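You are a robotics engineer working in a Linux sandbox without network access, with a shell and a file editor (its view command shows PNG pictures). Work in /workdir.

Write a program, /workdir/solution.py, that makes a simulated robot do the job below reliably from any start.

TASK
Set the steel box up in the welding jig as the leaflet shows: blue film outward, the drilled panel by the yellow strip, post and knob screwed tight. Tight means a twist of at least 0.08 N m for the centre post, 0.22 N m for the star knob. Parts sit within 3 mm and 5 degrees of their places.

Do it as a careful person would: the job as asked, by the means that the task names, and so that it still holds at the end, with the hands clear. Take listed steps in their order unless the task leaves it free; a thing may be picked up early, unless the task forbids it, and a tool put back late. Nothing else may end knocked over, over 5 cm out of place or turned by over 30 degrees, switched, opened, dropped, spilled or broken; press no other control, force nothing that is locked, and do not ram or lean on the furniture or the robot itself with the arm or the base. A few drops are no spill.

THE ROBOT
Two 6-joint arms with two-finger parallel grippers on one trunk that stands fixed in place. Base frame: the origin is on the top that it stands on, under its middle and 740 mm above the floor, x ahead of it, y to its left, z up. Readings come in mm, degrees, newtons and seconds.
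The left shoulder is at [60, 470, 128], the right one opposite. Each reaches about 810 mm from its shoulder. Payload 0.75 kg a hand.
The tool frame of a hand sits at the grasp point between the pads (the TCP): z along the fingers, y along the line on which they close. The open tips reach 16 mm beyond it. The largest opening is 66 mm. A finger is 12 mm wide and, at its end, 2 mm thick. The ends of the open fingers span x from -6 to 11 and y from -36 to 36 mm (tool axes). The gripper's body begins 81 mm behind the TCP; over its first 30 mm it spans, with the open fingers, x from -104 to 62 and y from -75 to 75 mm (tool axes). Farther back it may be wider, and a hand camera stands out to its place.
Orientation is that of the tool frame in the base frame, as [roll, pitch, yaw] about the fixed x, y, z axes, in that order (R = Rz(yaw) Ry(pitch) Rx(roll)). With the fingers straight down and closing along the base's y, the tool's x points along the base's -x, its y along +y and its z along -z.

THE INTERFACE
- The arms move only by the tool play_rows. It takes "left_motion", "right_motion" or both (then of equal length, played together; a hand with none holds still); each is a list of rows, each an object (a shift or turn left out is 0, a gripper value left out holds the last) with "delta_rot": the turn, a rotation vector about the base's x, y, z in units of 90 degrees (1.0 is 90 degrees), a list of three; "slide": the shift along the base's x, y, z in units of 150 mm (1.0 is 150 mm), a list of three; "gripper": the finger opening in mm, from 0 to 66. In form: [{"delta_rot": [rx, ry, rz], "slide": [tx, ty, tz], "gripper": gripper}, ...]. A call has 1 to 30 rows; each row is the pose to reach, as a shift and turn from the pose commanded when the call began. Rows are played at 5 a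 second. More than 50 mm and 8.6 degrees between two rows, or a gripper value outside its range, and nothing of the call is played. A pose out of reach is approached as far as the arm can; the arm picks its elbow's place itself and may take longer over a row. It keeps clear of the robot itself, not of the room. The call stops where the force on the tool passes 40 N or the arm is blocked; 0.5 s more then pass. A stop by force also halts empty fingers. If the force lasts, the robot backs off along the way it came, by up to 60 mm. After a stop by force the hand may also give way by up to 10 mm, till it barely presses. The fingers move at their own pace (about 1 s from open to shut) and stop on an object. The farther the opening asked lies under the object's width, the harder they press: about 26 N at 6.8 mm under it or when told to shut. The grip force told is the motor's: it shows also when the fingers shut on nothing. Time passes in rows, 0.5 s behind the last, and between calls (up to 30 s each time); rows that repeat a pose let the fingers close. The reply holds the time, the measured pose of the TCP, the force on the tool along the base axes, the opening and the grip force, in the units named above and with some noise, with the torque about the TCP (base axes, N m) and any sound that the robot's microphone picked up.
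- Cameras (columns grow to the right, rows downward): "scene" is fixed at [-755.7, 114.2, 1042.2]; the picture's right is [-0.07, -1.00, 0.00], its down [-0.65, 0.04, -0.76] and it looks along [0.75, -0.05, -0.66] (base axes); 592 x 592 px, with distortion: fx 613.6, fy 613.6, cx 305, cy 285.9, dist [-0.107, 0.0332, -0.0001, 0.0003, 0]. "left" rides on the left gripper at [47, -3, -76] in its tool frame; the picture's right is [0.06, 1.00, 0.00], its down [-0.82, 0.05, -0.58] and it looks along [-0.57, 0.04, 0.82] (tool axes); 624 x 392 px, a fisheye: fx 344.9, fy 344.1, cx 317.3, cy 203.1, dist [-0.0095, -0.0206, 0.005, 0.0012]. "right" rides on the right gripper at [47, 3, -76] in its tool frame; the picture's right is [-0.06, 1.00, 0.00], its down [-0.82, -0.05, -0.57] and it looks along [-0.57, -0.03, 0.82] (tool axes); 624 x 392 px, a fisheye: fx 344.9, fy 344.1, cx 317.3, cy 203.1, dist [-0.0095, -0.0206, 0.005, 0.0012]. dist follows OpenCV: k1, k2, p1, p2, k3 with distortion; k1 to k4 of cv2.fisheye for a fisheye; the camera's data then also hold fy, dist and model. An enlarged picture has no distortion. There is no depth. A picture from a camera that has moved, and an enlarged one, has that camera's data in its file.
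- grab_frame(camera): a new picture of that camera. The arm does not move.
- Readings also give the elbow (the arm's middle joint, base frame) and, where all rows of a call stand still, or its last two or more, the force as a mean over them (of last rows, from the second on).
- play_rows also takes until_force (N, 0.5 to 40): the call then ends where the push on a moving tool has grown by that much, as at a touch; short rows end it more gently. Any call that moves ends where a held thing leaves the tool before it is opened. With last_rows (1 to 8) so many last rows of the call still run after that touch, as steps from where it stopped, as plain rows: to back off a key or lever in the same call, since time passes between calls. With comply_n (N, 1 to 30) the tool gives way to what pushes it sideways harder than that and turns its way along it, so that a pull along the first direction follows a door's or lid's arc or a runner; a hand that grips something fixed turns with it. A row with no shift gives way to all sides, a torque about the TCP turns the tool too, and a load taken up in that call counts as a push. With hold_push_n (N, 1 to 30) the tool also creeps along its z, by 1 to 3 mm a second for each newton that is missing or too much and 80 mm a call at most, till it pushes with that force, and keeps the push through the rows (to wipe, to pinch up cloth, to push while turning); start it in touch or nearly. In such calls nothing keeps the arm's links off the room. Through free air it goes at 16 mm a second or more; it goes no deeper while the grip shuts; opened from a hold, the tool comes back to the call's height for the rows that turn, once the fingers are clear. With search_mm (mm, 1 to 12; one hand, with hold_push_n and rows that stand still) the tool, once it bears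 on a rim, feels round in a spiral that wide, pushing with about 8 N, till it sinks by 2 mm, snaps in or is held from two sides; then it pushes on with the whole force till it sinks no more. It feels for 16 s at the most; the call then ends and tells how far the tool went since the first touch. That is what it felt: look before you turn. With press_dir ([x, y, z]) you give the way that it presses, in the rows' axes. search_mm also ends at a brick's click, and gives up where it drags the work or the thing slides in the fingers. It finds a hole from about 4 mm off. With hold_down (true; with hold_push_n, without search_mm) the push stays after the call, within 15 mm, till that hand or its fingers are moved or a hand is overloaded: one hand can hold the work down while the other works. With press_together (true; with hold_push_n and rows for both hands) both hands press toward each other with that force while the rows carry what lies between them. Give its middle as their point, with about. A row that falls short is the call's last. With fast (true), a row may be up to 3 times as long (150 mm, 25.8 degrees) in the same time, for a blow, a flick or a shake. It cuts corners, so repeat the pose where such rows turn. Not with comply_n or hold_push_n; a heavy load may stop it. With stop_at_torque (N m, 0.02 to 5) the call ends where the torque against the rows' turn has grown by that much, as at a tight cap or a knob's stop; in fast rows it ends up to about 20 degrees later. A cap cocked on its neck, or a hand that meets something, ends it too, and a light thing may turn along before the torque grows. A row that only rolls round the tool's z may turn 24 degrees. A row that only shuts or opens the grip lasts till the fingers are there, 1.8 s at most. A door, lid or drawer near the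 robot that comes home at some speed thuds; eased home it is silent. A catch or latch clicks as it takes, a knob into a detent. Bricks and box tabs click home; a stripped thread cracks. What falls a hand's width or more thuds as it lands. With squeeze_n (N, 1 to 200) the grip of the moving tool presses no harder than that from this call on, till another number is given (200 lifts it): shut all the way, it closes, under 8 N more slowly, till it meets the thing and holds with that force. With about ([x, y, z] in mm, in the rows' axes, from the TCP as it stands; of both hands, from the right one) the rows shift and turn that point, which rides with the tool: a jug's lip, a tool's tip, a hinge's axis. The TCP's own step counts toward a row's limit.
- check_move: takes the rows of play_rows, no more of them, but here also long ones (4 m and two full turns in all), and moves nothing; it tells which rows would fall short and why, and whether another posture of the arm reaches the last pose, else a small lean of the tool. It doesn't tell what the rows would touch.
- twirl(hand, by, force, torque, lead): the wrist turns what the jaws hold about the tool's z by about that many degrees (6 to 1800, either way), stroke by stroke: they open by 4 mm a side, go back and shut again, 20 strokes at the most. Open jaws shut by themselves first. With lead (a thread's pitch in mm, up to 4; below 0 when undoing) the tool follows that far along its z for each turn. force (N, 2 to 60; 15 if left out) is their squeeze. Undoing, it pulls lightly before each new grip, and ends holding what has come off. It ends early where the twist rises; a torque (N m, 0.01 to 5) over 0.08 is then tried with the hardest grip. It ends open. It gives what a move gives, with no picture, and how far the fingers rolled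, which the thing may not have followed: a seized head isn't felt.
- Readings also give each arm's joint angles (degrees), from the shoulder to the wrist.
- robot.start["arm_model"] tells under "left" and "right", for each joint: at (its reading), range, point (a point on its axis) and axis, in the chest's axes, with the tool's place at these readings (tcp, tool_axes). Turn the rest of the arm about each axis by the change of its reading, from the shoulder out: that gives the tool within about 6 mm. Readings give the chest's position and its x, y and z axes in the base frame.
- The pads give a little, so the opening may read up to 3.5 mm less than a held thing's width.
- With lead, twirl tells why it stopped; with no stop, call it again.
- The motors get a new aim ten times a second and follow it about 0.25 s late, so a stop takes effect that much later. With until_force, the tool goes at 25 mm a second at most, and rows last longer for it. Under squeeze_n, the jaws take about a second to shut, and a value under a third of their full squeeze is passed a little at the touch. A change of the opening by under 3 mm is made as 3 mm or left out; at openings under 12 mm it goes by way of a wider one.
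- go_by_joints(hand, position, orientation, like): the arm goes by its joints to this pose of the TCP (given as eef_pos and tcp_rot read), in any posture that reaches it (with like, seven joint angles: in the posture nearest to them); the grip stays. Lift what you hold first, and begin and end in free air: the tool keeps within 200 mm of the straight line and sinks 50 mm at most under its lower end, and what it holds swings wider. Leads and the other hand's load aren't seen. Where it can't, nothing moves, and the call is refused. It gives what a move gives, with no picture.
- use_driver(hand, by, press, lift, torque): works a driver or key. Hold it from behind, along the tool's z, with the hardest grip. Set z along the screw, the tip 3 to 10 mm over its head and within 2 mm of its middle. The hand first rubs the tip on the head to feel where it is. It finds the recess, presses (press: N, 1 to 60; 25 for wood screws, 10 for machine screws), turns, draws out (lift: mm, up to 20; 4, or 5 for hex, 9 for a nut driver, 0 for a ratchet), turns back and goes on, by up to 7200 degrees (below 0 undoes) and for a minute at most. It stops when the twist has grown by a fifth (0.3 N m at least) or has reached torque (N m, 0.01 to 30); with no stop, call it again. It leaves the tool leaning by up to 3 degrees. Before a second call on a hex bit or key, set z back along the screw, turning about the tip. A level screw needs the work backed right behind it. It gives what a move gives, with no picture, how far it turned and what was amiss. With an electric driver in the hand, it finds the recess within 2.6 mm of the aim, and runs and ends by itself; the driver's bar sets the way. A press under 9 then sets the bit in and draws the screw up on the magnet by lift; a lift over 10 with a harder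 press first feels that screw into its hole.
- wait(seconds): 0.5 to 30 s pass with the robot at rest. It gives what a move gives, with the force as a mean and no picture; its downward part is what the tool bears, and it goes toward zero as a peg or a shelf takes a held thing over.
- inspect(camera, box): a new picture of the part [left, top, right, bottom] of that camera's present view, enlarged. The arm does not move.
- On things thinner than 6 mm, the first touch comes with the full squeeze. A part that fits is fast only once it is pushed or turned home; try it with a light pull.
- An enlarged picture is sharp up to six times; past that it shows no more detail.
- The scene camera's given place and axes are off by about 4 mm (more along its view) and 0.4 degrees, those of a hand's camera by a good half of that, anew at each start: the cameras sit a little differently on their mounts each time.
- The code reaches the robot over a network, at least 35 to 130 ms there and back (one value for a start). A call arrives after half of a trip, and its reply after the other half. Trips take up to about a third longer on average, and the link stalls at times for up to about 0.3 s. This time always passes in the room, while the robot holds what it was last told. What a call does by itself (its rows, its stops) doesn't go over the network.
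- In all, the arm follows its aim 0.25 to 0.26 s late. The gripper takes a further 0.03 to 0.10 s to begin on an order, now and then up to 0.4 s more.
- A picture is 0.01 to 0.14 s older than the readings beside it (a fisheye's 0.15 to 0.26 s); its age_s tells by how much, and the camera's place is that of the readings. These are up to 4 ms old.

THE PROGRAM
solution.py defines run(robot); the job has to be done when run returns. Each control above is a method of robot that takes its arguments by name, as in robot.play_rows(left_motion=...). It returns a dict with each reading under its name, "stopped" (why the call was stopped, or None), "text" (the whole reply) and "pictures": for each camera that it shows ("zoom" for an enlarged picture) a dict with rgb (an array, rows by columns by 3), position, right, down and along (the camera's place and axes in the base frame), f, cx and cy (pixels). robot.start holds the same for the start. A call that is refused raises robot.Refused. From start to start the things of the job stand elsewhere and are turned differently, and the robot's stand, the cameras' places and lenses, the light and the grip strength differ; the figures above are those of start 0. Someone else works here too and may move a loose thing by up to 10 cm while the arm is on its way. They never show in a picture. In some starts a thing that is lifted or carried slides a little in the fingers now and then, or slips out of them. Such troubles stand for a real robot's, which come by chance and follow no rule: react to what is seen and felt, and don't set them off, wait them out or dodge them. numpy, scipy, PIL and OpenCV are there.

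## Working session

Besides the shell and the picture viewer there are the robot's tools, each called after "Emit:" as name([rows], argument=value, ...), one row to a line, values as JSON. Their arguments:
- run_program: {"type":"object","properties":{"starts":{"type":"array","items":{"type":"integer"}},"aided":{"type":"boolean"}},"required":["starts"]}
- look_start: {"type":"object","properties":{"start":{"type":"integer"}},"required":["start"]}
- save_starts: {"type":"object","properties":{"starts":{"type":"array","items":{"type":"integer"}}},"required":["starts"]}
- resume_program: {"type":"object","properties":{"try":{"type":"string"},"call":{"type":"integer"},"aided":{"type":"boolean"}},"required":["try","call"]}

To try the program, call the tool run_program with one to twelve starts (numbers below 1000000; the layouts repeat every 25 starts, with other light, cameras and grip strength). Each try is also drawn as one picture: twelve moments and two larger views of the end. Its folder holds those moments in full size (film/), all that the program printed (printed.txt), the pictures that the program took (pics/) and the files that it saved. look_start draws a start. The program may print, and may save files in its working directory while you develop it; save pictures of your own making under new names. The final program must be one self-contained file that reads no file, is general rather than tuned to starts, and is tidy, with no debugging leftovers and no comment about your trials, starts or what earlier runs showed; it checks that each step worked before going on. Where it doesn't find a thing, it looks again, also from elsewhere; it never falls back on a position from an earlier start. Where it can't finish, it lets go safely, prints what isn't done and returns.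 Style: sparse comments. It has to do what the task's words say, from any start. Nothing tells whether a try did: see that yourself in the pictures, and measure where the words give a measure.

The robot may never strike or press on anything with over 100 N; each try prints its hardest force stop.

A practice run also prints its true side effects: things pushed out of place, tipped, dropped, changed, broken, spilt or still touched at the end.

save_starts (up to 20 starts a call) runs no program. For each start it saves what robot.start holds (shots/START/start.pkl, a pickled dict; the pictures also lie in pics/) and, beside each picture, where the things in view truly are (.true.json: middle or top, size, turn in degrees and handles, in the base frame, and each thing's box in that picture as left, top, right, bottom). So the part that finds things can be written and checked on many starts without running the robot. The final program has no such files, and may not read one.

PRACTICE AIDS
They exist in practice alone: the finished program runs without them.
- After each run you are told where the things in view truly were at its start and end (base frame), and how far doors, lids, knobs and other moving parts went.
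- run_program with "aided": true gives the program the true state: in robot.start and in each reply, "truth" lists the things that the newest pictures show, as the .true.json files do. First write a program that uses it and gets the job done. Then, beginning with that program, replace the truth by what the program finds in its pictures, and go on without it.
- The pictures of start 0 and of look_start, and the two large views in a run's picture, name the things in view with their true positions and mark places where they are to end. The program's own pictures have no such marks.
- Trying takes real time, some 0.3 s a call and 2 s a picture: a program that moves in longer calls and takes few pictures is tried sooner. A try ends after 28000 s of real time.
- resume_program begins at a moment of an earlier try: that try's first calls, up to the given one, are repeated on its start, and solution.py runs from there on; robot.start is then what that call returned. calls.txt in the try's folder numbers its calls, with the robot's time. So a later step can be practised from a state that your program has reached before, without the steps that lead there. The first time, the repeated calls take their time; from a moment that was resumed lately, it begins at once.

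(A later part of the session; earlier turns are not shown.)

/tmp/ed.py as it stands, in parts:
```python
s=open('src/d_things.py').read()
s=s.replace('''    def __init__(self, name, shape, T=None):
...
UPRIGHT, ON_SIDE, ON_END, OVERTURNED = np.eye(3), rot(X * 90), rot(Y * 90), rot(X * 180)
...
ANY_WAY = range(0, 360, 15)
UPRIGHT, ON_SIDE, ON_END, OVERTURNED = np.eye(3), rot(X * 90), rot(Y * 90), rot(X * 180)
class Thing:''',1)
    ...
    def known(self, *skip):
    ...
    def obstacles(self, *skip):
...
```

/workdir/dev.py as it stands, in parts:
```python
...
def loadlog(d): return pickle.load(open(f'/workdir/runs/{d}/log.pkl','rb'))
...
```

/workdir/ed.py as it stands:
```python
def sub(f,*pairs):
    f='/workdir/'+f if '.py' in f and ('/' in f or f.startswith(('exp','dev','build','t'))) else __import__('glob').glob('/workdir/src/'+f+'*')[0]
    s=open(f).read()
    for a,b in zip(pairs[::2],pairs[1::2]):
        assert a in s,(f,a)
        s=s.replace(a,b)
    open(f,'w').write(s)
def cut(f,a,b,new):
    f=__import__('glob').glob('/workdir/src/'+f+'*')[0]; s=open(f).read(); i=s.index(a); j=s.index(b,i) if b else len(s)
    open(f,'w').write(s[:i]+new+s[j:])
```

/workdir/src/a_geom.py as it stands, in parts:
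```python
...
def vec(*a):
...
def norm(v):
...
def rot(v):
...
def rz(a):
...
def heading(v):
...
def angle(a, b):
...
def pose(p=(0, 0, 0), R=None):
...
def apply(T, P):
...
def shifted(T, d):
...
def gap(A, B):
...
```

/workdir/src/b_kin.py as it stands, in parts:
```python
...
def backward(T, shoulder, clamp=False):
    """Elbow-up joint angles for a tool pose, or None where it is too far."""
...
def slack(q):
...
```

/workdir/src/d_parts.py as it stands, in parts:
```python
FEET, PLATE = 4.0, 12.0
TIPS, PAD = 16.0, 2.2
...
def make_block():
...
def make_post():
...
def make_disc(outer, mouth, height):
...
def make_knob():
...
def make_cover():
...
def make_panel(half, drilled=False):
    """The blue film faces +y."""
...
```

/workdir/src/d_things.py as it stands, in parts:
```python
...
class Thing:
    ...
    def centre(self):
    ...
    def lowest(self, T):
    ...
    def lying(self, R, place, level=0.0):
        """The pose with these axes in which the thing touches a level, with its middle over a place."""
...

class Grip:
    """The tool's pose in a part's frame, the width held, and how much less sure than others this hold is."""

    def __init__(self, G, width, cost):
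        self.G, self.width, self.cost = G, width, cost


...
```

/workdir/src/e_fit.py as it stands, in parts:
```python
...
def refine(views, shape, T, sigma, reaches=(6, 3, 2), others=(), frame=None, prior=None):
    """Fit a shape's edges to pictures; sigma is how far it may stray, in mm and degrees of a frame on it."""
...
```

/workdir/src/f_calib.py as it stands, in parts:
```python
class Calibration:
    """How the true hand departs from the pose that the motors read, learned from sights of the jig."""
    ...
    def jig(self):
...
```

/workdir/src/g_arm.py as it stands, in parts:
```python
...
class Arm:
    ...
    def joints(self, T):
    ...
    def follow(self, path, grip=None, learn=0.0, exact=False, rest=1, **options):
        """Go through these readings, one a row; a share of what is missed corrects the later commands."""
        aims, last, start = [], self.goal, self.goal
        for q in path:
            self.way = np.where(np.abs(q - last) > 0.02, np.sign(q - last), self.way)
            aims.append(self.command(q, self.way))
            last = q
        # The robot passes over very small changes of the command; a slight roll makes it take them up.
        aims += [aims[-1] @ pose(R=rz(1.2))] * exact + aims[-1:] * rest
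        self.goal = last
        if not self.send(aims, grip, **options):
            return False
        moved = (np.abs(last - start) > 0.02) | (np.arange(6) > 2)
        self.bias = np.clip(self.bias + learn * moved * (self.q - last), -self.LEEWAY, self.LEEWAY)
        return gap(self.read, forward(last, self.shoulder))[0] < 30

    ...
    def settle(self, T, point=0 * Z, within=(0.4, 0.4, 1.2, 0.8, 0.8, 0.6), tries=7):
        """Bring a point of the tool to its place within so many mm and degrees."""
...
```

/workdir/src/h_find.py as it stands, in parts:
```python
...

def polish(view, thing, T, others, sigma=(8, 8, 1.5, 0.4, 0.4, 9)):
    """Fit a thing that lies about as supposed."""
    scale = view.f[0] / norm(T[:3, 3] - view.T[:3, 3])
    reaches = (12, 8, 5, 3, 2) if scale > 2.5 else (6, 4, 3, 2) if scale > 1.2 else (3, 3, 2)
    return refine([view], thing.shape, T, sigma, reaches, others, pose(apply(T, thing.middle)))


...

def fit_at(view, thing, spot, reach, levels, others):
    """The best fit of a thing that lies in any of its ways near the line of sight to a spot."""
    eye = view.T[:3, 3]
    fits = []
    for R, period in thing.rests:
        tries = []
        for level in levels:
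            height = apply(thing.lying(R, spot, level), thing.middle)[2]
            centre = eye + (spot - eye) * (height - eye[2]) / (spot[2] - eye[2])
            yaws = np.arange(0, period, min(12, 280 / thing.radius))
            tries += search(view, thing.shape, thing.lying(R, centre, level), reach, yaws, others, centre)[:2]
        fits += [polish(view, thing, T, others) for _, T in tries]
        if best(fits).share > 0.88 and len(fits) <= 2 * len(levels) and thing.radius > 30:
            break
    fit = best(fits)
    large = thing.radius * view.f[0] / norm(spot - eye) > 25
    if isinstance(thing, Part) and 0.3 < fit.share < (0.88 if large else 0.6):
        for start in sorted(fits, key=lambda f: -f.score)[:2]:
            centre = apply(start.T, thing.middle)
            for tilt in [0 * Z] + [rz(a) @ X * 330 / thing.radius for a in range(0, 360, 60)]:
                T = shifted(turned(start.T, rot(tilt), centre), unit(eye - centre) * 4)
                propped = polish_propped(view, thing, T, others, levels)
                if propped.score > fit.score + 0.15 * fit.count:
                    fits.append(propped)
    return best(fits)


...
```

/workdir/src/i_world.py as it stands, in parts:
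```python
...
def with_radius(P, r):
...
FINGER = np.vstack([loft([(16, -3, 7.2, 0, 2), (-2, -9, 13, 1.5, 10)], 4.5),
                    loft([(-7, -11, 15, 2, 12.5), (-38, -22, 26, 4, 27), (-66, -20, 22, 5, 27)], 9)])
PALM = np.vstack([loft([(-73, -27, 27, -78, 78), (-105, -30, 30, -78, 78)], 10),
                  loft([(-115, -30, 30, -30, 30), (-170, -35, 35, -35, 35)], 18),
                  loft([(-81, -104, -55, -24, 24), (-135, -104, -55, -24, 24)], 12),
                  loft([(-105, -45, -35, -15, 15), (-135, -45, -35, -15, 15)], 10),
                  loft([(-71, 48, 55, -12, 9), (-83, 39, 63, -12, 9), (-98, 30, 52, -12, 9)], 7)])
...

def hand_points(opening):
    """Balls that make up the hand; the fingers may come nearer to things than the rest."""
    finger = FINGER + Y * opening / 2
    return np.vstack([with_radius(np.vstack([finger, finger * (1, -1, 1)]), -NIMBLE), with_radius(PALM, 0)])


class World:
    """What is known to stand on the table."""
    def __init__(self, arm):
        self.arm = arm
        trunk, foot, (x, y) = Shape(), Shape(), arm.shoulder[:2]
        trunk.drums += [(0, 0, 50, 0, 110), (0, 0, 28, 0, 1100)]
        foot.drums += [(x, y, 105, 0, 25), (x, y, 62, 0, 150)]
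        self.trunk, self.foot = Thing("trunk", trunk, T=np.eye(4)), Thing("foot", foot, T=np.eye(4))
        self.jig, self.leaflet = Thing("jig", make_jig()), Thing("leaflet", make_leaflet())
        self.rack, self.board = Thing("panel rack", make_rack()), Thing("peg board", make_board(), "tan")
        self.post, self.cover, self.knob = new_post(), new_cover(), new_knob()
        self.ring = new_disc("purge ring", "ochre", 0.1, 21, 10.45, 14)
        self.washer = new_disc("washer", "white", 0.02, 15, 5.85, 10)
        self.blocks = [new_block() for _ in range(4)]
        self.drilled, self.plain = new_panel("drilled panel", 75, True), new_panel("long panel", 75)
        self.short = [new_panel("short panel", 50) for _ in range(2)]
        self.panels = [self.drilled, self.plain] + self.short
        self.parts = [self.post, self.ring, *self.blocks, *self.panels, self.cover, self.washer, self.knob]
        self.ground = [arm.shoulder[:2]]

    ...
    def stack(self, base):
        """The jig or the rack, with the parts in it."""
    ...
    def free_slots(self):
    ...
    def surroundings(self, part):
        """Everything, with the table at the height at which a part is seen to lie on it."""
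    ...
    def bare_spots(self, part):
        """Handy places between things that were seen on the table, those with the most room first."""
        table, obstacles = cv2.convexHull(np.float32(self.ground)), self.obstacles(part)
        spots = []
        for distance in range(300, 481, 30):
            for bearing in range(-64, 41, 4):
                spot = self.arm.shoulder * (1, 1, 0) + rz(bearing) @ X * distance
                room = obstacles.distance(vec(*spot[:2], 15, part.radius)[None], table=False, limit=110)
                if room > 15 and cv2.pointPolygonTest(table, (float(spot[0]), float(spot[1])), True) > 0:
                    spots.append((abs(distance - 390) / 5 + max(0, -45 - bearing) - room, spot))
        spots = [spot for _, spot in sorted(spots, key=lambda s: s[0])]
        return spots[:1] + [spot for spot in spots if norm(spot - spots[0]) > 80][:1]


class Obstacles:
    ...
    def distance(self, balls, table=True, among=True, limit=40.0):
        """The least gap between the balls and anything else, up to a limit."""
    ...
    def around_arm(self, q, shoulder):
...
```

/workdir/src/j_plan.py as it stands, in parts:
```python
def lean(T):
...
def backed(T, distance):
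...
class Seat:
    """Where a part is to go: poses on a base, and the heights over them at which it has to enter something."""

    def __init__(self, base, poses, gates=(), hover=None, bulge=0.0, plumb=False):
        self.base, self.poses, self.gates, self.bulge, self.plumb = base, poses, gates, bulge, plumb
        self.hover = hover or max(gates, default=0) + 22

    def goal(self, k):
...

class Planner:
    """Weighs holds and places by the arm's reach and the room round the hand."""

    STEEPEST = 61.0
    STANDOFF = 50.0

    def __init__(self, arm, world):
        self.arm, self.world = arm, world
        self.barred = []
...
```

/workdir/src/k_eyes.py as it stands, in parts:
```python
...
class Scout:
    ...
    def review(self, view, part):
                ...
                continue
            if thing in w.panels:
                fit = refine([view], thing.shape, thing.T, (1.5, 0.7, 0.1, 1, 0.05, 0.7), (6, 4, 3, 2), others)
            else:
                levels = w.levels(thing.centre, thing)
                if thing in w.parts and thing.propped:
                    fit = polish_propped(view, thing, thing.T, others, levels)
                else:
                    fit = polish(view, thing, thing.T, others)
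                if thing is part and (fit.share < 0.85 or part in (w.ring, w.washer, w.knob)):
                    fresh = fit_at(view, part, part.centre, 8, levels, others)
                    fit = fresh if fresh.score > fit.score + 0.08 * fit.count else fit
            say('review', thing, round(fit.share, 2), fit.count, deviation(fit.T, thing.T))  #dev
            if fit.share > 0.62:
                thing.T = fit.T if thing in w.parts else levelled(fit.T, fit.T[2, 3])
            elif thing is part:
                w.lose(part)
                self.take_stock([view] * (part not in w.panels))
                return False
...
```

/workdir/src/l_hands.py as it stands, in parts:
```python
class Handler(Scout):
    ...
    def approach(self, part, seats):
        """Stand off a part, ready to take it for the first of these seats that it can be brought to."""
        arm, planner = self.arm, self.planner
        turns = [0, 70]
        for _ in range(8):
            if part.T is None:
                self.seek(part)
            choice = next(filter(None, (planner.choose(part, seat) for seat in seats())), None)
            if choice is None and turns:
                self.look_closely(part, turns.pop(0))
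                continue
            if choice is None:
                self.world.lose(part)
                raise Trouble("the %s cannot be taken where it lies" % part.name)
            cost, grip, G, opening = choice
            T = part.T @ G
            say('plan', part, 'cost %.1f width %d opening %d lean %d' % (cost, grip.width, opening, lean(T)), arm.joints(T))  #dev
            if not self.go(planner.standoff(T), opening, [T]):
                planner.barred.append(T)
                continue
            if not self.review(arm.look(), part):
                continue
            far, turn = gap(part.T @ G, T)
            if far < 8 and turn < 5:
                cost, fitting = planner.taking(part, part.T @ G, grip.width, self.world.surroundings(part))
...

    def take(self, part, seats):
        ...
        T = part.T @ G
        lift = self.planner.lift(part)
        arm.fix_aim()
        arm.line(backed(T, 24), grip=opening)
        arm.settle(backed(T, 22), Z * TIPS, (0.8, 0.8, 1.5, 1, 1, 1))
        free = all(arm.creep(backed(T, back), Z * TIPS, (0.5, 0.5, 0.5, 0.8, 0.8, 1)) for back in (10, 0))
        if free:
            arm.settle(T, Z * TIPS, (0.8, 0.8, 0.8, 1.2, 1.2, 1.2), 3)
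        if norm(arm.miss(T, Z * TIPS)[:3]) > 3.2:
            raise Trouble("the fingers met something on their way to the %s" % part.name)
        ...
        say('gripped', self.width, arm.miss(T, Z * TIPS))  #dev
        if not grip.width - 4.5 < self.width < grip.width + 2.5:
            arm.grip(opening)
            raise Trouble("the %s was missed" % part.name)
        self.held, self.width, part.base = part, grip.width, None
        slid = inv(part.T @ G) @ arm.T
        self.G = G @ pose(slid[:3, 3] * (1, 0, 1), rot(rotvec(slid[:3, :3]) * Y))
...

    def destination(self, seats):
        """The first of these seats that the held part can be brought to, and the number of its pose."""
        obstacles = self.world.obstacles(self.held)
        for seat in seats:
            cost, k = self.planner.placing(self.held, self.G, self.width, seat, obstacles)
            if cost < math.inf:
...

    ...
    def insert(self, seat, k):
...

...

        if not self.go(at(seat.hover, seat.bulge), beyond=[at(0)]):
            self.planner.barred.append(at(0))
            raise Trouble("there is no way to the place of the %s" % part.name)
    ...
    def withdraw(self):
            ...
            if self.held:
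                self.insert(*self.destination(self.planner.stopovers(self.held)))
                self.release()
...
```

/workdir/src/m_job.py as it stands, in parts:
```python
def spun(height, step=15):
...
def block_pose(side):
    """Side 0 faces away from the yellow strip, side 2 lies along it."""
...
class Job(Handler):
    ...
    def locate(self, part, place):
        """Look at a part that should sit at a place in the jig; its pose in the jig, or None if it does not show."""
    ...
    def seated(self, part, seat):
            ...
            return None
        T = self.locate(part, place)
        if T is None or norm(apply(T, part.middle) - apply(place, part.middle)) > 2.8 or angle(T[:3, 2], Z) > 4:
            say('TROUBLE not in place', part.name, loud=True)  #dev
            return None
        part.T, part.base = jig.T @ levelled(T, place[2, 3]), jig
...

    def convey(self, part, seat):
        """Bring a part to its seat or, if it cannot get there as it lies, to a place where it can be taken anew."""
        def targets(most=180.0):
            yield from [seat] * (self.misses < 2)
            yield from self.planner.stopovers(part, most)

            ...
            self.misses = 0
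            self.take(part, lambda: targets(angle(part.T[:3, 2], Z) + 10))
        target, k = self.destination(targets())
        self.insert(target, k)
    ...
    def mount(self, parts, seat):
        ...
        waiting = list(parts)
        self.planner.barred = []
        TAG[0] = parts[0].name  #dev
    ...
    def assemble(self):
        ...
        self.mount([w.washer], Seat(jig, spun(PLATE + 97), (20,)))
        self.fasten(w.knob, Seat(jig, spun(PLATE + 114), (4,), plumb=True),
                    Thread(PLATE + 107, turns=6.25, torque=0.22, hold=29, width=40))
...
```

```bash
cd /workdir && cat > e2.py <<'EOF'
from ed import *
cut('d_things', 'class Grip:', None, '''Grip = collections.namedtuple("Grip", "G width play cost")


class Handle:
    """Two faces to pinch, with the tips so deep past their middle. The cost says how much less sure than others the hold is."""

    def __init__(self, middle, across, width, depth, cost=0.0, flips=(1,), play=2.5):
        self.middle, self.across, self.depth, self.flips = vec(*middle), across, depth, flips
        self.width, self.cost, self.play = width, cost, play

    def grips(self, step):
        """Holds from all directions square to the closing line; G is the tool's pose in the part's frame."""
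        turns = Rotation.from_rotvec(np.outer(np.arange(0, 360, step), self.across), degrees=True).as_matrix()
        for flip in self.flips:
            for R in turns @ np.stack([np.cross(flip * self.across, Z), flip * self.across, Z], 1):
                yield Grip(pose(self.middle - R @ (PAD, 0, TIPS - self.depth), R), self.width, self.play, self.cost)


class Part(Thing):
    def __init__(self, name, shape, colour, mass, handles, rests, spins=(0,)):
        super().__init__(name, shape, colour, rests)
        self.mass, self.handles = mass, handles
        self.spins = [pose(R=rz(a)) for a in spins]

    def grips(self, step, worst):
        return [grip for handle in self.handles if handle.cost < worst for grip in handle.grips(step)]


def new_post():
    handles = [Handle((0, 0, 56), Y, 16, 9), Handle((0, 0, 50), Y, 16, 3.5, 1)]
    return Part("centre post", make_post(), "grey", 0.13, handles, [(UPRIGHT, 1), (ON_END, 360)], ANY_WAY)


def new_disc(name, colour, mass, outer, mouth, height):
    handles = [Handle((0, 0, height / 2 + 1 + rise), Y, 2 * outer, 4, 0.3 * rise) for rise in range(4)]
    handles += [Handle((0, 0, height - rise), Y, 2 * outer, 2, 3) for rise in (1, 2.5)]
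    return Part(name, make_disc(outer, mouth, height), colour, mass, handles, [(UPRIGHT, 1)], ANY_WAY)


def new_block():
    both = (1, -1)
    handles = [Handle((0, -11.5, 19.5), Y, 18, 6, 0, both), Handle((0, -11.5, 22), Y, 18, 6, 0.5, both),
               Handle((0, -6, 12), X, 56, 7, 1.5, both), Handle((0, -11.5, 17), X, 56, 7, 1.5, both)]
    # Near an end, or askew so that the block turns as the fingers shut.
    handles += [Handle((x, -11.5, 22), rz(skew) @ Y, 18, 6, 2 + abs(x) / 15 + abs(skew) / 8, both, 2.5 + abs(skew) / 2)
                for x in (0, -15, 15) for skew in (0, -12, 12, -24, 24)]
    rests = [UPRIGHT, ON_SIDE, ON_END, ON_END.T, OVERTURNED, rot(X * -142)]
    return Part("slotted block", make_block(), "red", 0.09, handles, [(R, 360) for R in rests])


def new_panel(name, half, drilled=False):
    handles = [Handle((x, 0, 63), Y, 2, 8, abs(x) / 20, (1, -1)) for x in (0, -20, 20)]
    return Part(name, make_panel(half, drilled), "blue", half * 0.0022, handles, [(ON_SIDE, 180)])


def new_cover():
    handles = [Handle((0, 0, 19.5 + rise), rz(a) @ Y, 24, 7, cost) for a in ANY_WAY for rise, cost in ((0, 0), (3, 0.5), (5, 2))]
    return Part("cover", make_cover(), "grey", 0.36, handles, [(UPRIGHT, 180)], (0, 180))


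def new_knob():
    handles = [Handle((0, 0, 17.5), X, 40, 6), Handle((0, 0, 17.5), Y, 33.5, 6, 1), Handle((0, 0, 15), X, 40, 6, 1)]
    rests = [(UPRIGHT, 60), (OVERTURNED, 60), (rot(X * 55.5), 360), (ON_SIDE, 360)]
    return Part("star knob", make_knob(), "black", 0.04, handles, rests, range(0, 360, 60))
''')
sub('i_world', '''def hand_points(opening):
    """Balls that make up the hand; the fingers may come nearer to things than the rest."""''', '''def hand_points(opening, give=0.0):
    """Balls that make up the hand; the fingers may come nearer to things than the rest."""''',
 'with_radius(PALM, 0)])', 'with_radius(PALM, -give)])')
cut('j_plan', 'class Planner:', None, '''Manner = collections.namedtuple("Manner", "steepest give step worst spares")
Plan = collections.namedtuple("Plan", "cost grip G opening")
CAREFUL = Manner(steepest=61, give=0.0, step=7.5, worst=2, spares=((16, 0), (9, 0.7)))
BOLD = Manner(steepest=71, give=3.5, step=2.5, worst=9, spares=((16, 0), (9, 0.7), (34, 0.7)))


def leans(poses, grips):
    """The tool's lean for each grip on a part in each of these poses."""
    return np.degrees(np.arccos(np.clip(-np.array([g.G[:3, 2] for g in grips]) @ np.array(poses)[:, 2, :3].T, -1, 1)))


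class Planner:
    """Weighs holds and places by the arm's reach and the room round the hand."""

    STANDOFF = 50.0

    def __init__(self, arm, world):
        self.arm, self.world = arm, world
        self.manner = CAREFUL
        self.shunned = []

    def shun(self, T, penalty=math.inf):
        self.shunned.append((T, penalty))

    def strain(self, poses, obstacles, opening, load):
        """How awkward it is to go through these poses; infinite where it cannot be done."""
        if slack(backward(poses[0], self.arm.shoulder, clamp=True)) < -18:
            return math.inf
        balls, reach, room = hand_points(opening, self.manner.give), 30.0, 25.0
        postures = []
        for T in poses:
            postures.append(self.arm.model.joints(T, load))
            reach = min(reach, slack(postures[-1]))
            if reach < 0.3:
                return math.inf
        for T in poses:
            room = min(room, obstacles.around(T, balls, limit=25))
            if room < 6.2:
                return math.inf
        if np.ptp(postures, axis=0).max() > 40 or obstacles.around_arm(postures[0], self.arm.shoulder) < 10:
            return math.inf
        penalty = sum(penalty for T, penalty in self.shunned if (gap(poses[0], T) < vec(12, 5)).all())
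        return penalty + 5 / (1.5 + reach) + 3 / (room - 5) + (lean(poses[0]) / 40) ** 2 + 0.5 * (40 / postures[0][2]) ** 2

    def standoff(self, T):
        return shifted(backed(T, self.STANDOFF), Z * lean(T) / 4)

    def lift(self, part):
        """How far a part has to go straight up to be free of the others."""
        post = self.world.post
        aside = norm((part.centre - self.world.jig.centre)[:2])
        if part in self.world.panels and aside < 110:
            return 85.0
        return max(25.0, apply(post.T, Z * 125)[2] - part.T[2, 3]) if post.base and aside < 8 else 25.0

    def taking(self, part, T, width, obstacles):
        """The cost of taking a part with the tool at T, and the opening to come with."""
        way = [T, backed(T, 12), backed(T, 25), self.standoff(T)]
        for spare, extra in self.manner.spares:
            opening = min(66.0, width + spare)
            cost = self.strain(way, obstacles, opening, 0.0)
            if cost < math.inf:
                lifts = slack(self.arm.model.joints(shifted(T, Z * 25), part.mass)) > 0
                return cost + extra if lifts else math.inf, opening
        return math.inf, 66.0

    def placing(self, part, G, width, seat, obstacles):
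        """The cost of the best of a seat's poses for a part held in this way, and that pose's number."""
        options = [(math.inf, 0)]
        for k in range(len(seat.poses)):
            T = seat.goal(k) @ G
            if lean(T) < min(seat.steepest, self.manner.steepest) + 2 and (lean(T) / 40) ** 2 + 0.6 < min(options)[0]:
                way = [T, backed(T, 20), self.standoff(T), shifted(T, Z * 15), shifted(T, Z * seat.hover)]
                options.append((self.strain(way, obstacles, min(66.0, width + 8), part.mass), k))
        return min(options)

    def takes_well(self, part, T, grips):
        """Whether a part that lay at T could be taken by one of these grips."""
        here, part.T = part.T, T
        around = self.world.surroundings(part)
        part.T = here
        return any(self.taking(part, T @ part.spins[j] @ grips[i].G, grips[i].width, around)[0] < 6
                   for i, j in np.argwhere(leans([T @ S for S in part.spins], grips) < 56))

    def stopovers(self, part, most=100.0):
        """Seats where a part can be taken anew, tilted by so much at most; from each, an earlier one can be reached."""
        w = self.world
        if part in w.panels:
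            yield Seat(w.rack, [slot @ pose(R=rz(a)) for slot in w.free_slots() for a in (0, 180)], (18,), hover=95)
            return
        spots, onward = w.bare_spots(part), []
        for R in sorted((R for R, _ in part.rests if angle(R[:, 2], Z) < most), key=lambda R: -R[2, 2]):
            poses = [part.lying(rz(a) @ R, spot) for spot in spots for a in ANY_WAY]
            if onward:
                poses = [P @ S for P in poses if self.takes_well(part, P, onward) for S in part.spins[::3]]
            if poses:
                yield Seat(None, poses)
            T = part.lying(R, Z)
            onward += [g for g in part.grips(CAREFUL.step, CAREFUL.worst)
                       if lean(T @ g.G) < 56 and min(apply(T @ g.G, PALM)[:, 2]) > 9]

    def in_turn(self, seats):
        """Each of the seats; then, with less room to spare, those on the table once more."""
        for self.manner in (CAREFUL, BOLD):
            yield from (seat for seat in seats() if self.manner is CAREFUL or seat.base is None)

    def choose(self, part, seat):
        """The best plan to take a part for a seat, with G the tool's pose on the part as it lies; or None."""
        around, without = self.world.surroundings(part), self.world.obstacles(part)
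        steepest, grips = self.manner.steepest, part.grips(self.manner.step, self.manner.worst)
        if not seat.poses:
            return None
        first = leans([part.T @ S for S in part.spins], grips)
        last = leans([seat.goal(k) for k in range(len(seat.poses))], grips).min(1)
        bounds = [g.cost for g in grips] + (first.min(1) / 40) ** 2 + (last / 40) ** 2
        bounds[(first.min(1) > steepest) | (last > min(steepest, seat.steepest))] = math.inf
        plan = Plan(math.inf, None, None, None)
        for i in np.argsort(bounds):
            if bounds[i] + 1.2 >= plan.cost:
                break
            grip = grips[i]
            takes = [(*self.taking(part, part.T @ S @ grip.G, grip.width, around), S @ grip.G)
                     for S, tilt in zip(part.spins, first[i]) if tilt <= steepest]
            cost, opening, G = min(takes, key=lambda t: t[0])
            if cost + grip.cost + (last[i] / 40) ** 2 + 0.6 < plan.cost:
                cost += grip.cost + self.placing(part, grip.G, grip.width, seat, without)[0]
                plan = min(plan, Plan(cost, grip, G, opening), key=lambda p: p.cost)
        return plan if plan.grip else None
''')
sub('j_plan', '''    def __init__(self, base, poses, gates=(), hover=None, bulge=0.0, plumb=False):
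        self.base, self.poses, self.gates, self.bulge, self.plumb = base, poses, gates, bulge, plumb
        self.hover = hover or max(gates, default=0) + 22
''', '''    def __init__(self, base, poses, gates=(), hover=None, bulge=0.0, steepest=53):
        self.base, self.poses, self.gates, self.bulge = base, poses, gates, bulge
        self.hover = hover or max(gates, default=0) + 22
        self.steepest = steepest if base else 90
''')
sub('m_job', 'plumb=True', 'steepest=3', 'self.planner.barred = []', 'self.planner.shunned = []',
 '''        def targets(most=180.0):
''', '''        def targets(most=100.0):
''', 'targets(angle(part.T[:3, 2], Z) + 10))', 'targets(min(100, angle(part.T[:3, 2], Z) + 10)))',
 'self.destination(targets())', 'self.destination(targets)',
 '''        T = self.locate(part, place)
        if T is None or norm(apply(T, part.middle) - apply(place, part.middle)) > 2.8 or''', '''        T = self.locate(part, place)
        # One picture tells the height of a small part poorly.
        weights = vec(1, 1, 0.6 if part.radius < 30 else 1)
        if T is None or norm(apply(T - place, part.middle) * weights) > 2.8 or''')
sub('l_hands', 'for seat in seats())), None)', 'for seat in planner.in_turn(seats))), None)',
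 'planner.barred.append(T)', 'planner.shun(T)', 'self.planner.barred.append(at(0))', 'self.planner.shun(at(0))',
 '''        for seat in seats:
''', '''        for seat in self.planner.in_turn(seats):
''', 'self.destination(self.planner.stopovers(self.held))', 'self.destination(lambda: self.planner.stopovers(self.held))',
 "(cost, grip.width, opening, lean(T)), arm.joints(T))", "(cost, grip.width, opening, lean(T)), 'BOLD %.1f' % grip.cost if planner.manner is BOLD else '', arm.joints(T))",
 '''        lift = self.planner.lift(part)
''', '''        lift = self.planner.lift(part)
        self.planner.shun(T, 2)
''',
 '''        if free:
            arm.settle(T, Z * TIPS, (0.8, 0.8, 0.8, 1.2, 1.2, 1.2), 3)
        if norm(arm.miss(T, Z * TIPS)[:3]) > 3.2:''', '''        if free:
            arm.settle(T, Z * TIPS, (0.8, 0.8, 0.8, 1.2, 1.2, 1.2), 5)
        if norm(arm.miss(T, Z * TIPS)[:3]) > (4.5 if free else 2.5):''',
 'grip.width + 2.5:', 'grip.width + grip.play:',
 '''        self.held, self.width, part.base = part, grip.width, None
''', '''        self.planner.shunned.pop()
        self.held, self.width, part.base = part, max(grip.width, self.width), None
''')
sub('g_arm', '''        self.bias = np.clip(self.bias + learn * moved * (self.q - last), -self.LEEWAY, self.LEEWAY)
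''', '''        # An almost straight elbow comes to rest anywhere, and its neighbours make up for it.
        miss = self.q - last
        miss += miss[2] * np.clip(1.5 - last[2] / 40, 0, 1) * vec(0, 0.5, -1, 0, 0.5 * math.cos(math.radians(last[3])), 0)
        self.bias = np.clip(self.bias + learn * moved * miss, -self.LEEWAY, self.LEEWAY)
''')
cut('h_find', 'def polish(view', 'def fit_at', '''def polish(view, thing, T, others, sigma=None):
    """Fit a thing that lies about as supposed."""
    scale = view.f[0] / norm(T[:3, 3] - view.T[:3, 3])
    reaches = (12, 8, 5, 3, 2) if scale > 2.5 else (6, 4, 3, 2) if scale > 1.2 else (3, 3, 2)
    sigma = sigma or (8, 8, 1.5 if thing.radius > 30 else 0.12, 0.4, 0.4, 9)
    return refine([view], thing.shape, T, sigma, reaches, others, pose(apply(T, thing.middle)))


def grounded(view, thing, T, levels):
    """The pose moved along the line of sight to the nearest level, since one picture tells distance badly."""
    ray, low = apply(T, thing.middle) - view.T[:3, 3], thing.lowest(T)
    return shifted(T, ray * min((level - low for level in levels), key=abs) / min(ray[2], -1))


def polish_propped(view, thing, T, others, levels):
    """Fit a thing that may be tilted."""
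    fit = resting = polish(view, thing, T, others, (8, 8, 5, 9, 9, 9))
    for _ in range(2):
        resting = polish(view, thing, grounded(view, thing, resting.T, levels), others, (8, 8, 0.2, 4, 4, 4))
    return resting if resting.score > fit.score - 0.12 * fit.count else fit


''')
sub('k_eyes', '''                else:
                    fit = polish(view, thing, thing.T, others)
''', '''                else:
                    near = min(abs(level - thing.lowest(thing.T)) for level in levels) < 4
                    fit = polish(view, thing, grounded(view, thing, thing.T, levels) if near else thing.T, others)
''')
EOF
python3 e2.py && cat > t38.py <<'EOF'
from dev import *
import time
class A:
    shoulder=vec(60,470,128); load=0
def setup(run):
    L=loadlog(run); a=types.SimpleNamespace(shoulder=vec(60,470,128),load=0); a.model=Calibration(a.shoulder); a.model.x=L['x']; a.model.mount=L['mount']
    w=World(a); vs=[e for e in L['log'] if e['kind']=='view']
    return L,a,w,vs
def at(w,e,key='before'):
    for t,T in zip([w.jig,w.leaflet,w.rack,w.board]+w.parts,e[key]): t.T=T
    w.ground+=[t.centre[:2] for t in w.known()]
def plan(P,part,seat):
    t=time.time()
    def seats():
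        yield seat
        yield from P.stopovers(part,min(100,angle(part.T[:3,2],Z)+10))
    for s in P.in_turn(seats):
        c=P.choose(part,s)
        if c:
            k=P.placing(part,c.grip.G,c.grip.width,s,P.world.obstacles(part))[1]
            T=part.T@c.G
            print(part.name,part.centre,'cost %.1f gripcost %.1f w%d o%d lean %d'%(c.cost,c.grip.cost,c.grip.width,c.opening,lean(T)),'bold' if P.manner is BOLD else '','direct' if s is seat else 'stop tilt %d lean %d'%(angle(s.goal(k)[:3,2],Z),lean(s.goal(k)@c.grip.G)),P.arm.model.joints(T,0),'palm %.1f'%apply(T,PALM)[:,2].min(),'%.1fs'%(time.time()-t))
            return None if s is seat else s.goal(k)
    print(part.name,part.centre,'NONE','%.1fs'%(time.time()-t))
def chain_plan(P,part,seat):
    for _ in range(5):
        T=plan(P,part,seat)
        if T is None: return
        part.T=T
if __name__=='__main__':
  for run,name in (('028_start17','washer'),('028_start3','cover'),('028_start5','blocks'),('028_start0','knob'),('028_start1','knob')):
    L,a,w,vs=setup(run); print(run)
    e=[e for e in vs if e['tag']=='centre post'][0]; at(w,e); P=Planner(a,w); jig=w.jig
    seat={'washer':Seat(jig,spun(PLATE+97),(20,)),'cover':Seat(jig,spun(PLATE+67,180),(42,8)),'blocks':Seat(jig,[block_pose(s) for s in range(4)],(16,)),'knob':Seat(jig,spun(PLATE+114),(4,),steepest=3)}[name]
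    for part in (w.blocks if name=='blocks' else [getattr(w,name)]):
        chain_plan(P,part,seat); part.T=None
EOF
python3 t38.py
```

```text
028_start17
washer [774.9  225.37   5.69] cost 14.5 gripcost 3.0 w30 o46 lean 60 bold stop tilt 0 lean 60 [-11.19  80.65  20.51 -53.43  36.17  68.2 ] palm 5.3 33.2s
washer [359.27 490.93   4.35] cost 2.2 gripcost 0.3 w30 o46 lean 0  direct [  3.68  15.02 118.26   0.75  46.27 140.24] palm 89.3 4.5s
028_start3
cover [  32.86 -165.8    13.16] NONE 2.2s
028_start5
slotted block [310.33  43.74   8.84] cost 1.9 gripcost 0.0 w18 o34 lean 8  direct [-55.27  42.81  72.04 -14.39  64.34 -78.64] palm 87.6 0.2s
slotted block [-13.82 142.79  11.93] cost 10.7 gripcost 4.5 w18 o34 lean 54 bold stop tilt 0 lean 55 [ -73.21   16.68  140.3  -107.27   46.65  156.06] palm 23.3 2.7s
slotted block [270.42  38.58  14.  ] cost 2.0 gripcost 0.0 w18 o34 lean 0  direct [ -63.12   43.9    68.24   -4.65   67.09 -104.38] palm 100.5 0.2s
slotted block [202.89 413.78  12.75] cost 1.7 gripcost 0.0 w18 o34 lean 0  direct [-20.44 -10.55 142.33  -5.11  48.48  70.99] palm 99.1 0.1s
slotted block [123.46  99.81  16.23] cost 2.8 gripcost 0.5 w18 o34 lean 19  direct [-69.52  26.36  99.4  -28.07  55.55 -58.73] palm 75.6 0.3s
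028_start0
star knob [524.18 200.5   11.44] NONE 13.4s
028_start1
star knob [529.46 363.9   14.94] cost 2.8 gripcost 0.0 w40 o56 lean 47  stop tilt 0 lean 7 [ -30.45   37.37   97.04   68.35   46.61 -117.96] palm 33.1 0.7s
star knob [377.22 560.96  11.85] cost 1.0 gripcost 0.0 w40 o56 lean 0  direct [  16.53   18.5   110.88    0.36   48.89 -133.72] palm 98.5 0.1s
```

```bash
cd /workdir && cat > t39.py <<'EOF'
from t38 import *
L,a,w,vs=setup('028_start3')
e=[e for e in vs if e['tag']=='centre post'][0]; at(w,e); P=Planner(a,w); P.manner=BOLD
part=w.cover; ob=w.surroundings(part); print(part.T, ob.table, [ (t.name,t.centre) for t in w.known() if norm(t.centre-part.centre)<300])
res=[]
for g in part.grips(2.5,9):
    T=part.T@g.G
    if 55<lean(T)<76:
        way=[T, backed(T, 12), backed(T, 25), P.standoff(T), shifted(T,Z*25)]
        qs=[a.model.joints(U,0) for U in way]
        s=[slack(q) for q in qs]
        if s[0]>-1.5 and apply(T,PALM)[:,2].min()>0: res.append((round(lean(T),1),heading(T[:3,2]),g.cost,np.round(s,1),qs[0],round(apply(T,PALM)[:,2].min(),1),round(ob.around(T,hand_points(40,3.5)),1)))
for r in res[:30]: print(*r)
L,a,w,vs=setup('028_start0')
e=[e for e in vs if e['tag']=='centre post'][0]; at(w,e); P=Planner(a,w)
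part=w.knob; print(part.T)
for s in P.stopovers(part): print(len(s.poses), angle(s.poses[0][:3,2],Z))
for R,_ in part.rests:
    T=part.lying(R,Z); print(angle(R[:,2],Z))
    for h in part.handles:
        print('  ',h.width,h.middle[2],[(7.5*i,int(min(apply(T@g.G,PALM)[:,2])),int(apply(T@g.G,hand_points(h.width+9)[:len(FINGER)*2,:3])[:,2].min())) for i,g in enumerate(h.grips(7.5)) if 28<lean(T@g.G)<63])
EOF
python3 t39.py
```

```text
[[  -0.59   -0.81    0.01   32.75]
 [   0.81   -0.59    0.01 -165.92]
 [  -0.      0.01    1.     -1.78]
 [   0.      0.      0.      1.  ]] -0.0 [('slotted block', array([105.1 , -14.82,  12.9 ])), ('cover', array([  32.86, -165.8 ,   13.16]))]
65.6 -159.05016827310072 0 [0.6 1.6 2.8 5.  0.6] [-75.41  78.11  27.99 -67.45  77.21 101.89] 0.4 3.9
63.1 -159.0344219023294 0 [0.2 1.2 2.4 4.5 0.2] [-75.8   77.38  27.86 -64.85  76.68 100.39] 5.1 6.9
60.6 -159.0179607611306 0 [-0.2  0.8  1.9  4.  -0.2] [-76.23  76.74  27.58 -62.21  76.25  98.79] 9.9 6.8
58.1 -159.00066772067413 0 [-0.7  0.3  1.4  3.4 -0.7] [-76.69  76.2   27.16 -59.53  75.93  97.11] 14.7 6.6
55.6 -158.98240679710992 0 [-1.2 -0.2  0.8  2.8 -1.2] [-77.18  75.75  26.58 -56.82  75.74  95.36] 19.4 6.5
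65.6 -159.05016827310072 0.5 [0.6 1.7 2.8 5.  0.6] [-75.41  77.77  28.08 -67.4   77.3  101.66] 3.4 6.9
63.1 -159.0344219023294 0.5 [0.2 1.2 2.4 4.5 0.2] [-75.8   77.06  27.92 -64.79  76.79 100.14] 8.1 9.9
60.6 -159.0179607611306 0.5 [-0.2  0.8  1.9  4.  -0.2] [-76.23  76.43  27.61 -62.15  76.38  98.54] 12.9 9.8
58.1 -159.00066772067413 0.5 [-0.7  0.3  1.4  3.4 -0.7] [-76.69  75.9   27.16 -59.47  76.08  96.85] 17.7 9.6
55.6 -158.98240679710992 0.5 [-1.2 -0.2  0.8  2.8 -1.2] [-77.18  75.47  26.55 -56.76  75.91  95.09] 22.4 9.5
68.1 -159.06530180067412 2 [1.  2.  3.2 5.5 1. ] [-75.05  78.34  28.18 -69.94  77.97 102.92] 0.6 4.1
65.6 -159.05016827310072 2 [0.6 1.7 2.8 5.  0.6] [-75.41  77.55  28.14 -67.37  77.37 101.5 ] 5.4 8.9
63.1 -159.0344219023294 2 [0.2 1.2 2.4 4.5 0.2] [-75.8   76.85  27.95 -64.76  76.86  99.98] 10.1 11.9
60.6 -159.0179607611306 2 [-0.2  0.8  1.9  4.  -0.2] [-76.23  76.23  27.63 -62.11  76.46  98.37] 14.9 11.8
58.1 -159.00066772067413 2 [-0.7  0.3  1.4  3.4 -0.7] [-76.68  75.71  27.15 -59.43  76.18  96.68] 19.7 11.6
55.6 -158.98240679710992 2 [-1.2 -0.2  0.8  2.8 -1.2] [-77.17  75.29  26.53 -56.71  76.02  94.91] 24.4 11.5
65.6 -144.12086634577904 0 [-0.7  0.4  1.6  3.9 -0.7] [-76.68  65.71  53.49 -77.09  59.08 110.29] 0.3 3.8
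63.1 -144.11338707376396 0 [-1.1 -0.   1.1  3.4 -1.1] [-77.08  65.11  52.96 -73.83  58.18 107.51] 5.1 6.9
65.6 -144.12086634577904 0.5 [-0.7  0.4  1.6  3.9 -0.7] [-76.68  65.37  53.55 -76.92  59.15 109.96] 3.3 6.8
63.1 -144.11338707376396 0.5 [-1.1 -0.   1.1  3.4 -1.1] [-77.08  64.77  53.   -73.66  58.26 107.17] 8.1 9.9
68.1 -144.12805527237342 2 [-0.3  0.8  2.   4.4 -0.3] [-76.32  65.81  54.02 -79.95  60.23 112.39] 0.6 4.1
65.6 -144.12086634577904 2 [-0.7  0.4  1.6  3.9 -0.7] [-76.68  65.14  53.58 -76.8   59.19 109.74] 5.3 8.8
63.1 -144.11338707376396 2 [-1.1 -0.   1.1  3.4 -1.1] [-77.07  64.55  53.02 -73.54  58.32 106.95] 10.1 11.9
[[  0.76   0.66  -0.   524.21]
 [  0.66  -0.76   0.   200.49]
 [ -0.    -0.    -1.    23.29]
 [  0.     0.     0.     1.  ]]
24 0.00011459665254114654
48 55.50000000007875
46 90.0
0.00011459665254114654
   40 17.5 [(120.0, 11, 10), (127.5, 24, 9), (135.0, 37, 9), (142.5, 49, 9), (150.0, 61, 9), (210.0, 43, 9), (217.5, 25, 9), (225.0, 6, 9), (232.5, -11, 9), (240.0, -28, 9)]
   33.5 17.5 [(120.0, 11, 10), (127.5, 24, 9), (135.0, 37, 9), (142.5, 49, 9), (150.0, 61, 9), (210.0, 43, 9), (217.5, 25, 9), (225.0, 6, 9), (232.5, -11, 9), (240.0, -28, 9)]
   40 15.0 [(120.0, 8, 7), (127.5, 22, 7), (135.0, 34, 7), (142.5, 47, 7), (150.0, 58, 7), (210.0, 40, 7), (217.5, 22, 7), (225.0, 4, 7), (232.5, -13, 7), (240.0, -31, 7)]
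179.99988540334746
   40 17.5 [(30.0, 31, -1), (37.5, 13, -1), (45.0, -4, -1), (52.5, -22, -1), (60.0, -40, -1), (300.0, 0, -1), (307.5, 13, -1), (315.0, 26, -1), (322.5, 38, -1), (330.0, 49, -1)]
   33.5 17.5 [(30.0, 31, -1), (37.5, 13, -1), (45.0, -4, -1), (52.5, -22, -1), (60.0, -40, -1), (300.0, 0, -1), (307.5, 13, -1), (315.0, 26, -1), (322.5, 38, -1), (330.0, 49, -1)]
   40 15.0 [(30.0, 34, 0), (37.5, 16, 0), (45.0, -2, 0), (52.5, -20, 0), (60.0, -37, 1), (300.0, 2, 1), (307.5, 16, 1), (315.0, 28, 0), (322.5, 40, 0), (330.0, 52, 1)]
55.50000000007875
   40 17.5 [(67.5, 17, 10), (75.0, 30, 10), (82.5, 42, 10), (90.0, 54, 10), (157.5, 36, 9), (165.0, 18, 9), (172.5, 0, 9), (180.0, -18, 10)]
   33.5 17.5 [(150.0, -12, -5), (157.5, -8, -5), (165.0, -4, -5), (172.5, -1, -5), (180.0, 0, -4), (187.5, -1, -5), (195.0, -5, -5), (202.5, -9, -5), (210.0, -13, -5)]
   40 15.0 [(67.5, 16, 8), (75.0, 28, 8), (82.5, 41, 8), (90.0, 53, 8), (157.5, 34, 8), (165.0, 16, 8), (172.5, -1, 8), (180.0, -19, 8)]
90.0
   40 17.5 [(30.0, 11, 10), (37.5, 24, 9), (45.0, 37, 9), (52.5, 49, 9), (60.0, 61, 9), (120.0, 43, 9), (127.5, 25, 9), (135.0, 6, 9), (142.5, -11, 9), (150.0, -28, 10)]
   33.5 17.5 []
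   40 15.0 [(30.0, 11, 10), (37.5, 24, 9), (45.0, 37, 9), (52.5, 49, 9), (60.0, 61, 9), (120.0, 43, 9), (127.5, 25, 9), (135.0, 6, 9), (142.5, -11, 9), (150.0, -28, 10)]
```

```bash
cd /workdir && python3 - <<'EOF'
from ed import *
sub('d_things','Handle((0, 0, 15), X, 40, 6, 1)]','Handle((0, 0, 15.5), X, 40, 3, 1)]')
EOF
cat > t39.py <<'EOF'
from t38 import *
L,a,w,vs=setup('028_start3')
e=[e for e in vs if e['tag']=='centre post'][0]; at(w,e); P=Planner(a,w); P.manner=BOLD
part=w.cover; ob=w.surroundings(part); s=next(P.stopovers(part)); print(w.bare_spots(part))
for g in part.grips(2.5,9):
    T=part.T@g.G
    if 63<lean(T)<69 and abs(heading(T[:3,2])+159)<3 and apply(T,PALM)[:,2].min()>0:
        print(lean(T),g.cost,P.taking(part,T,24,ob),P.placing(part,g.G,24,s,w.obstacles(part)),a.model.joints(shifted(T,Z*25),part.mass),ob.around_arm(a.model.joints(T,0),a.shoulder))
L,a,w,vs=setup('028_start0')
e=[e for e in vs if e['tag']=='centre post'][0]; at(w,e); P=Planner(a,w)
chain_plan(P,w.knob,Seat(w.jig,spun(PLATE+114),(4,),steepest=3))
EOF
python3 t39.py
```

```text
Traceback (most recent call last):
  File "/workdir/t39.py", line 4, in <module>
    part=w.cover; ob=w.surroundings(part); s=next(P.stopovers(part)); print(w.bare_spots(part))
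                                             ~~~~^^^^^^^^^^^^^^^^^^^
StopIteration
```

```bash
cd /workdir && ls shots/3/pics && python3 mont.py /tmp/a.png 3 0.72 shots/3/pics/000_scene.png shots/5/pics/000_scene.png shots/17/pics/000_scene.png shots/0/pics/000_scene.png shots/11/pics/000_scene.png shots/14/pics/000_scene.png
```

```text
000_left.json
000_left.png
000_left.true.json
000_right.json
000_right.png
000_right.true.json
000_scene.json
000_scene.png
000_scene.true.json
```

View /tmp/a.png

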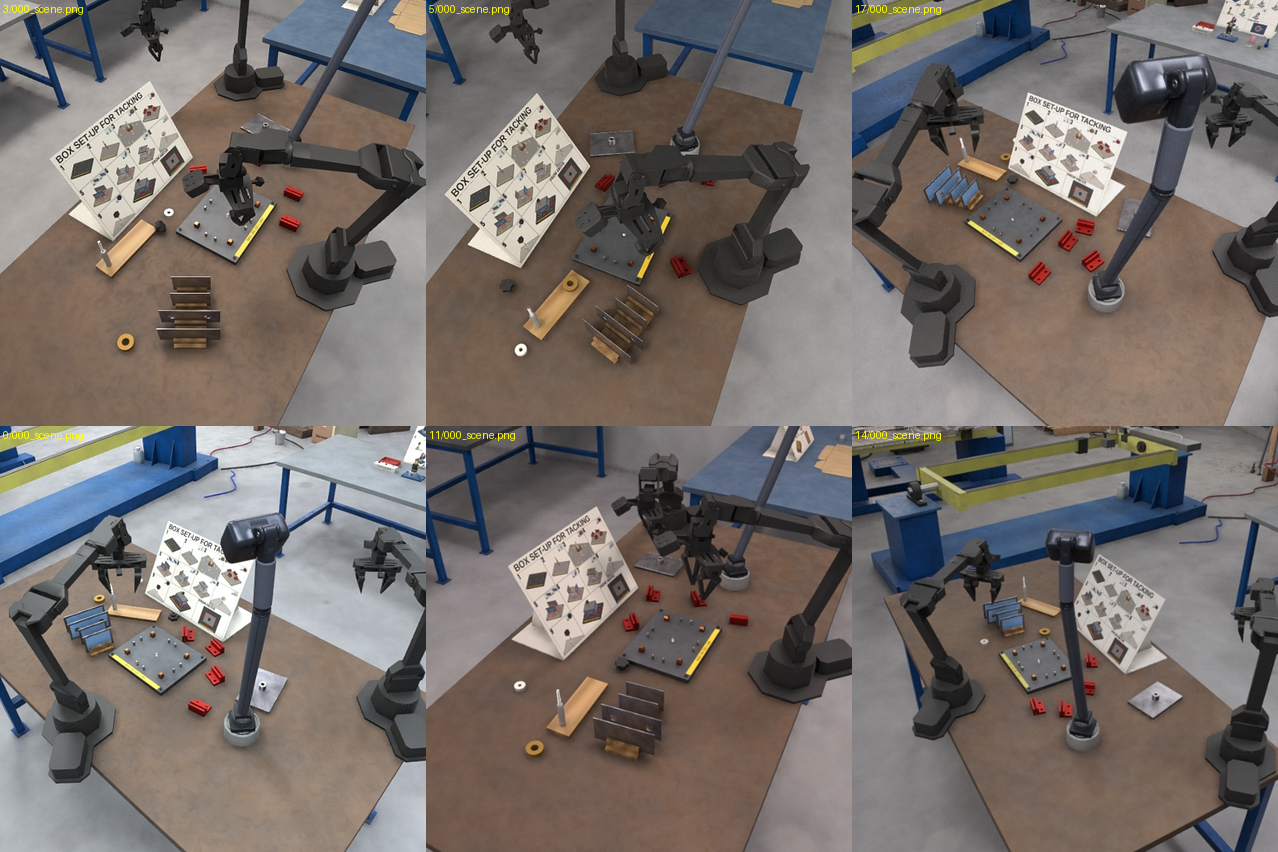

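```bash
cd /workdir && python3 - <<'EOF'
from ed import *
sub('i_world','self.ground = [arm.shoulder[:2]]','self.ground = [vec(x, y), vec(x, -y)]',
 'for distance in range(300, 481, 30):\n            for bearing in range(-64, 41, 4):','for distance in range(270, 571, 30):\n            for bearing in range(-70, 41, 4):',
 'if room > 15 and','if room > 12 and')
EOF
sed -i 's/^part=w.cover; ob/for b in w.blocks: b.T=None\npart=w.cover; ob/' t39.py; python3 t39.py
```

```text
Traceback (most recent call last):
  File "/workdir/t39.py", line 5, in <module>
    part=w.cover; ob=w.surroundings(part); s=next(P.stopovers(part)); print(w.bare_spots(part))
                                             ~~~~^^^^^^^^^^^^^^^^^^^
StopIteration
```

```bash
cd /workdir && cat > t40.py <<'EOF'
from t38 import *
L,a,w,vs=setup('028_start3')
e=[e for e in vs if e['tag']=='centre post'][0]; at(w,e)
for b in w.blocks: b.T=None
for t in w.known(): print(t.name,t.centre,heading(t.T[:3,0]))
part=w.cover; ob=w.obstacles(part); print(part.radius)
table=cv2.convexHull(np.float32(w.ground))
for d in range(210,631,30):
    print(d,' '.join('%4d%s'%(ob.distance(vec(*(vec(60,470,0)+rz(b)@X*d)[:2],15,part.radius)[None],table=False,limit=110),' ' if cv2.pointPolygonTest(table,tuple(map(float,(vec(60,470,0)+rz(b)@X*d)[:2])),True)>0 else '*') for b in range(-94,50,8)))
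EOF
python3 t40.py
```

```text
trunk [  0.   0. 550.] 0.0
jig [275.64 216.02  17.  ] -135.11983503409266
leaflet [546.47   3.7  131.  ] -135.17580050234994
panel rack [443.07 499.04  14.  ] 76.70658908506852
peg board [588.62 254.26   5.55] 42.48291502542471
centre post [643.6  306.02  68.4 ] -0.000379893790327312
purge ring [616.17 538.93   6.38] -4.092254987246679e-05
drilled panel [448.36 521.42  45.  ] 166.70658908506852
long panel [458.93 566.19  45.  ] 166.70658908506852
short panel [427.2  431.88  45.  ] 166.70658908506852
short panel [437.78 476.65  45.  ] 166.70658908506852
cover [  32.86 -165.8    13.16] 125.81598699291575
washer [449.59 154.56   5.37] 6.187197599640119e-05
star knob [486.26 209.89  13.04] -88.14314255597576
96.08721298903409
210   -5   -26   -44   -58   -68   -75   -77   -76   -70   -60   -47   -24     3     8     8*    8*    8*    8*
240  -21   -49   -69   -85   -97   -97   -97   -97   -97   -88   -64   -31   -10   -13    -8*    9*   32*   38*
270  -26   -63   -94   -97   -97   -97   -97   -97   -97   -92   -58   -46   -36   -42   -35*  -12*   12*   45*
300  -18   -54   -88   -97   -97   -97   -97   -97   -97   -80   -55   -75   -66   -70   -58*  -37*   -2*   38*
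330   -2   -35   -72   -97   -97   -97   -97   -97   -97   -68   -65   -97   -90   -88   -80*  -53*   -8*   37*
360  -29   -15   -55   -97   -97   -97   -97   -97   -97   -57   -64   -95   -95   -96   -95*  -52*   -4*   43*
390  -58   -27   -39   -87   -97   -97   -97   -97   -96   -45   -64   -96   -97   -92   -91*  -48*    5*   54*
420  -86   -43   -23   -74   -97   -97   -97   -97   -88   -33   -61   -91   -91   -91   -83*  -36*   14*   67*
450 -110   -52    -7   -62   -97   -87   -81   -85   -81   -23   -41   -64   -76   -89   -68*  -17*   30*   81*
480 -111   -52     9   -49   -72   -57   -51   -86   -93   -45   -15   -34   -71   -92   -52*    1*   50*   99*
510 -100   -42    22   -30   -43   -28   -48   -90   -94   -71   -37    -4   -47   -64*  -30*   20*   72*  110*
540  -73   -26    35    -6   -34   -50   -56   -70   -92   -92   -61   -15   -64   -82*  -10*   40*   94*  110*
570  -45    -5    52   -19   -61   -77   -83   -79   -92   -92   -86   -29   -66*  -86*   -8*   62*  110*  110*
600  -16    17    54   -28   -86   -93   -87   -91   -91   -92   -92*  -32*  -52*  -67*    0*   77*  110*  110*
630   13*   43    59   -24   -85   -85   -85   -85   -85*  -75*  -90*  -21*  -29*  -41*   15*   90*  110*  110*
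```

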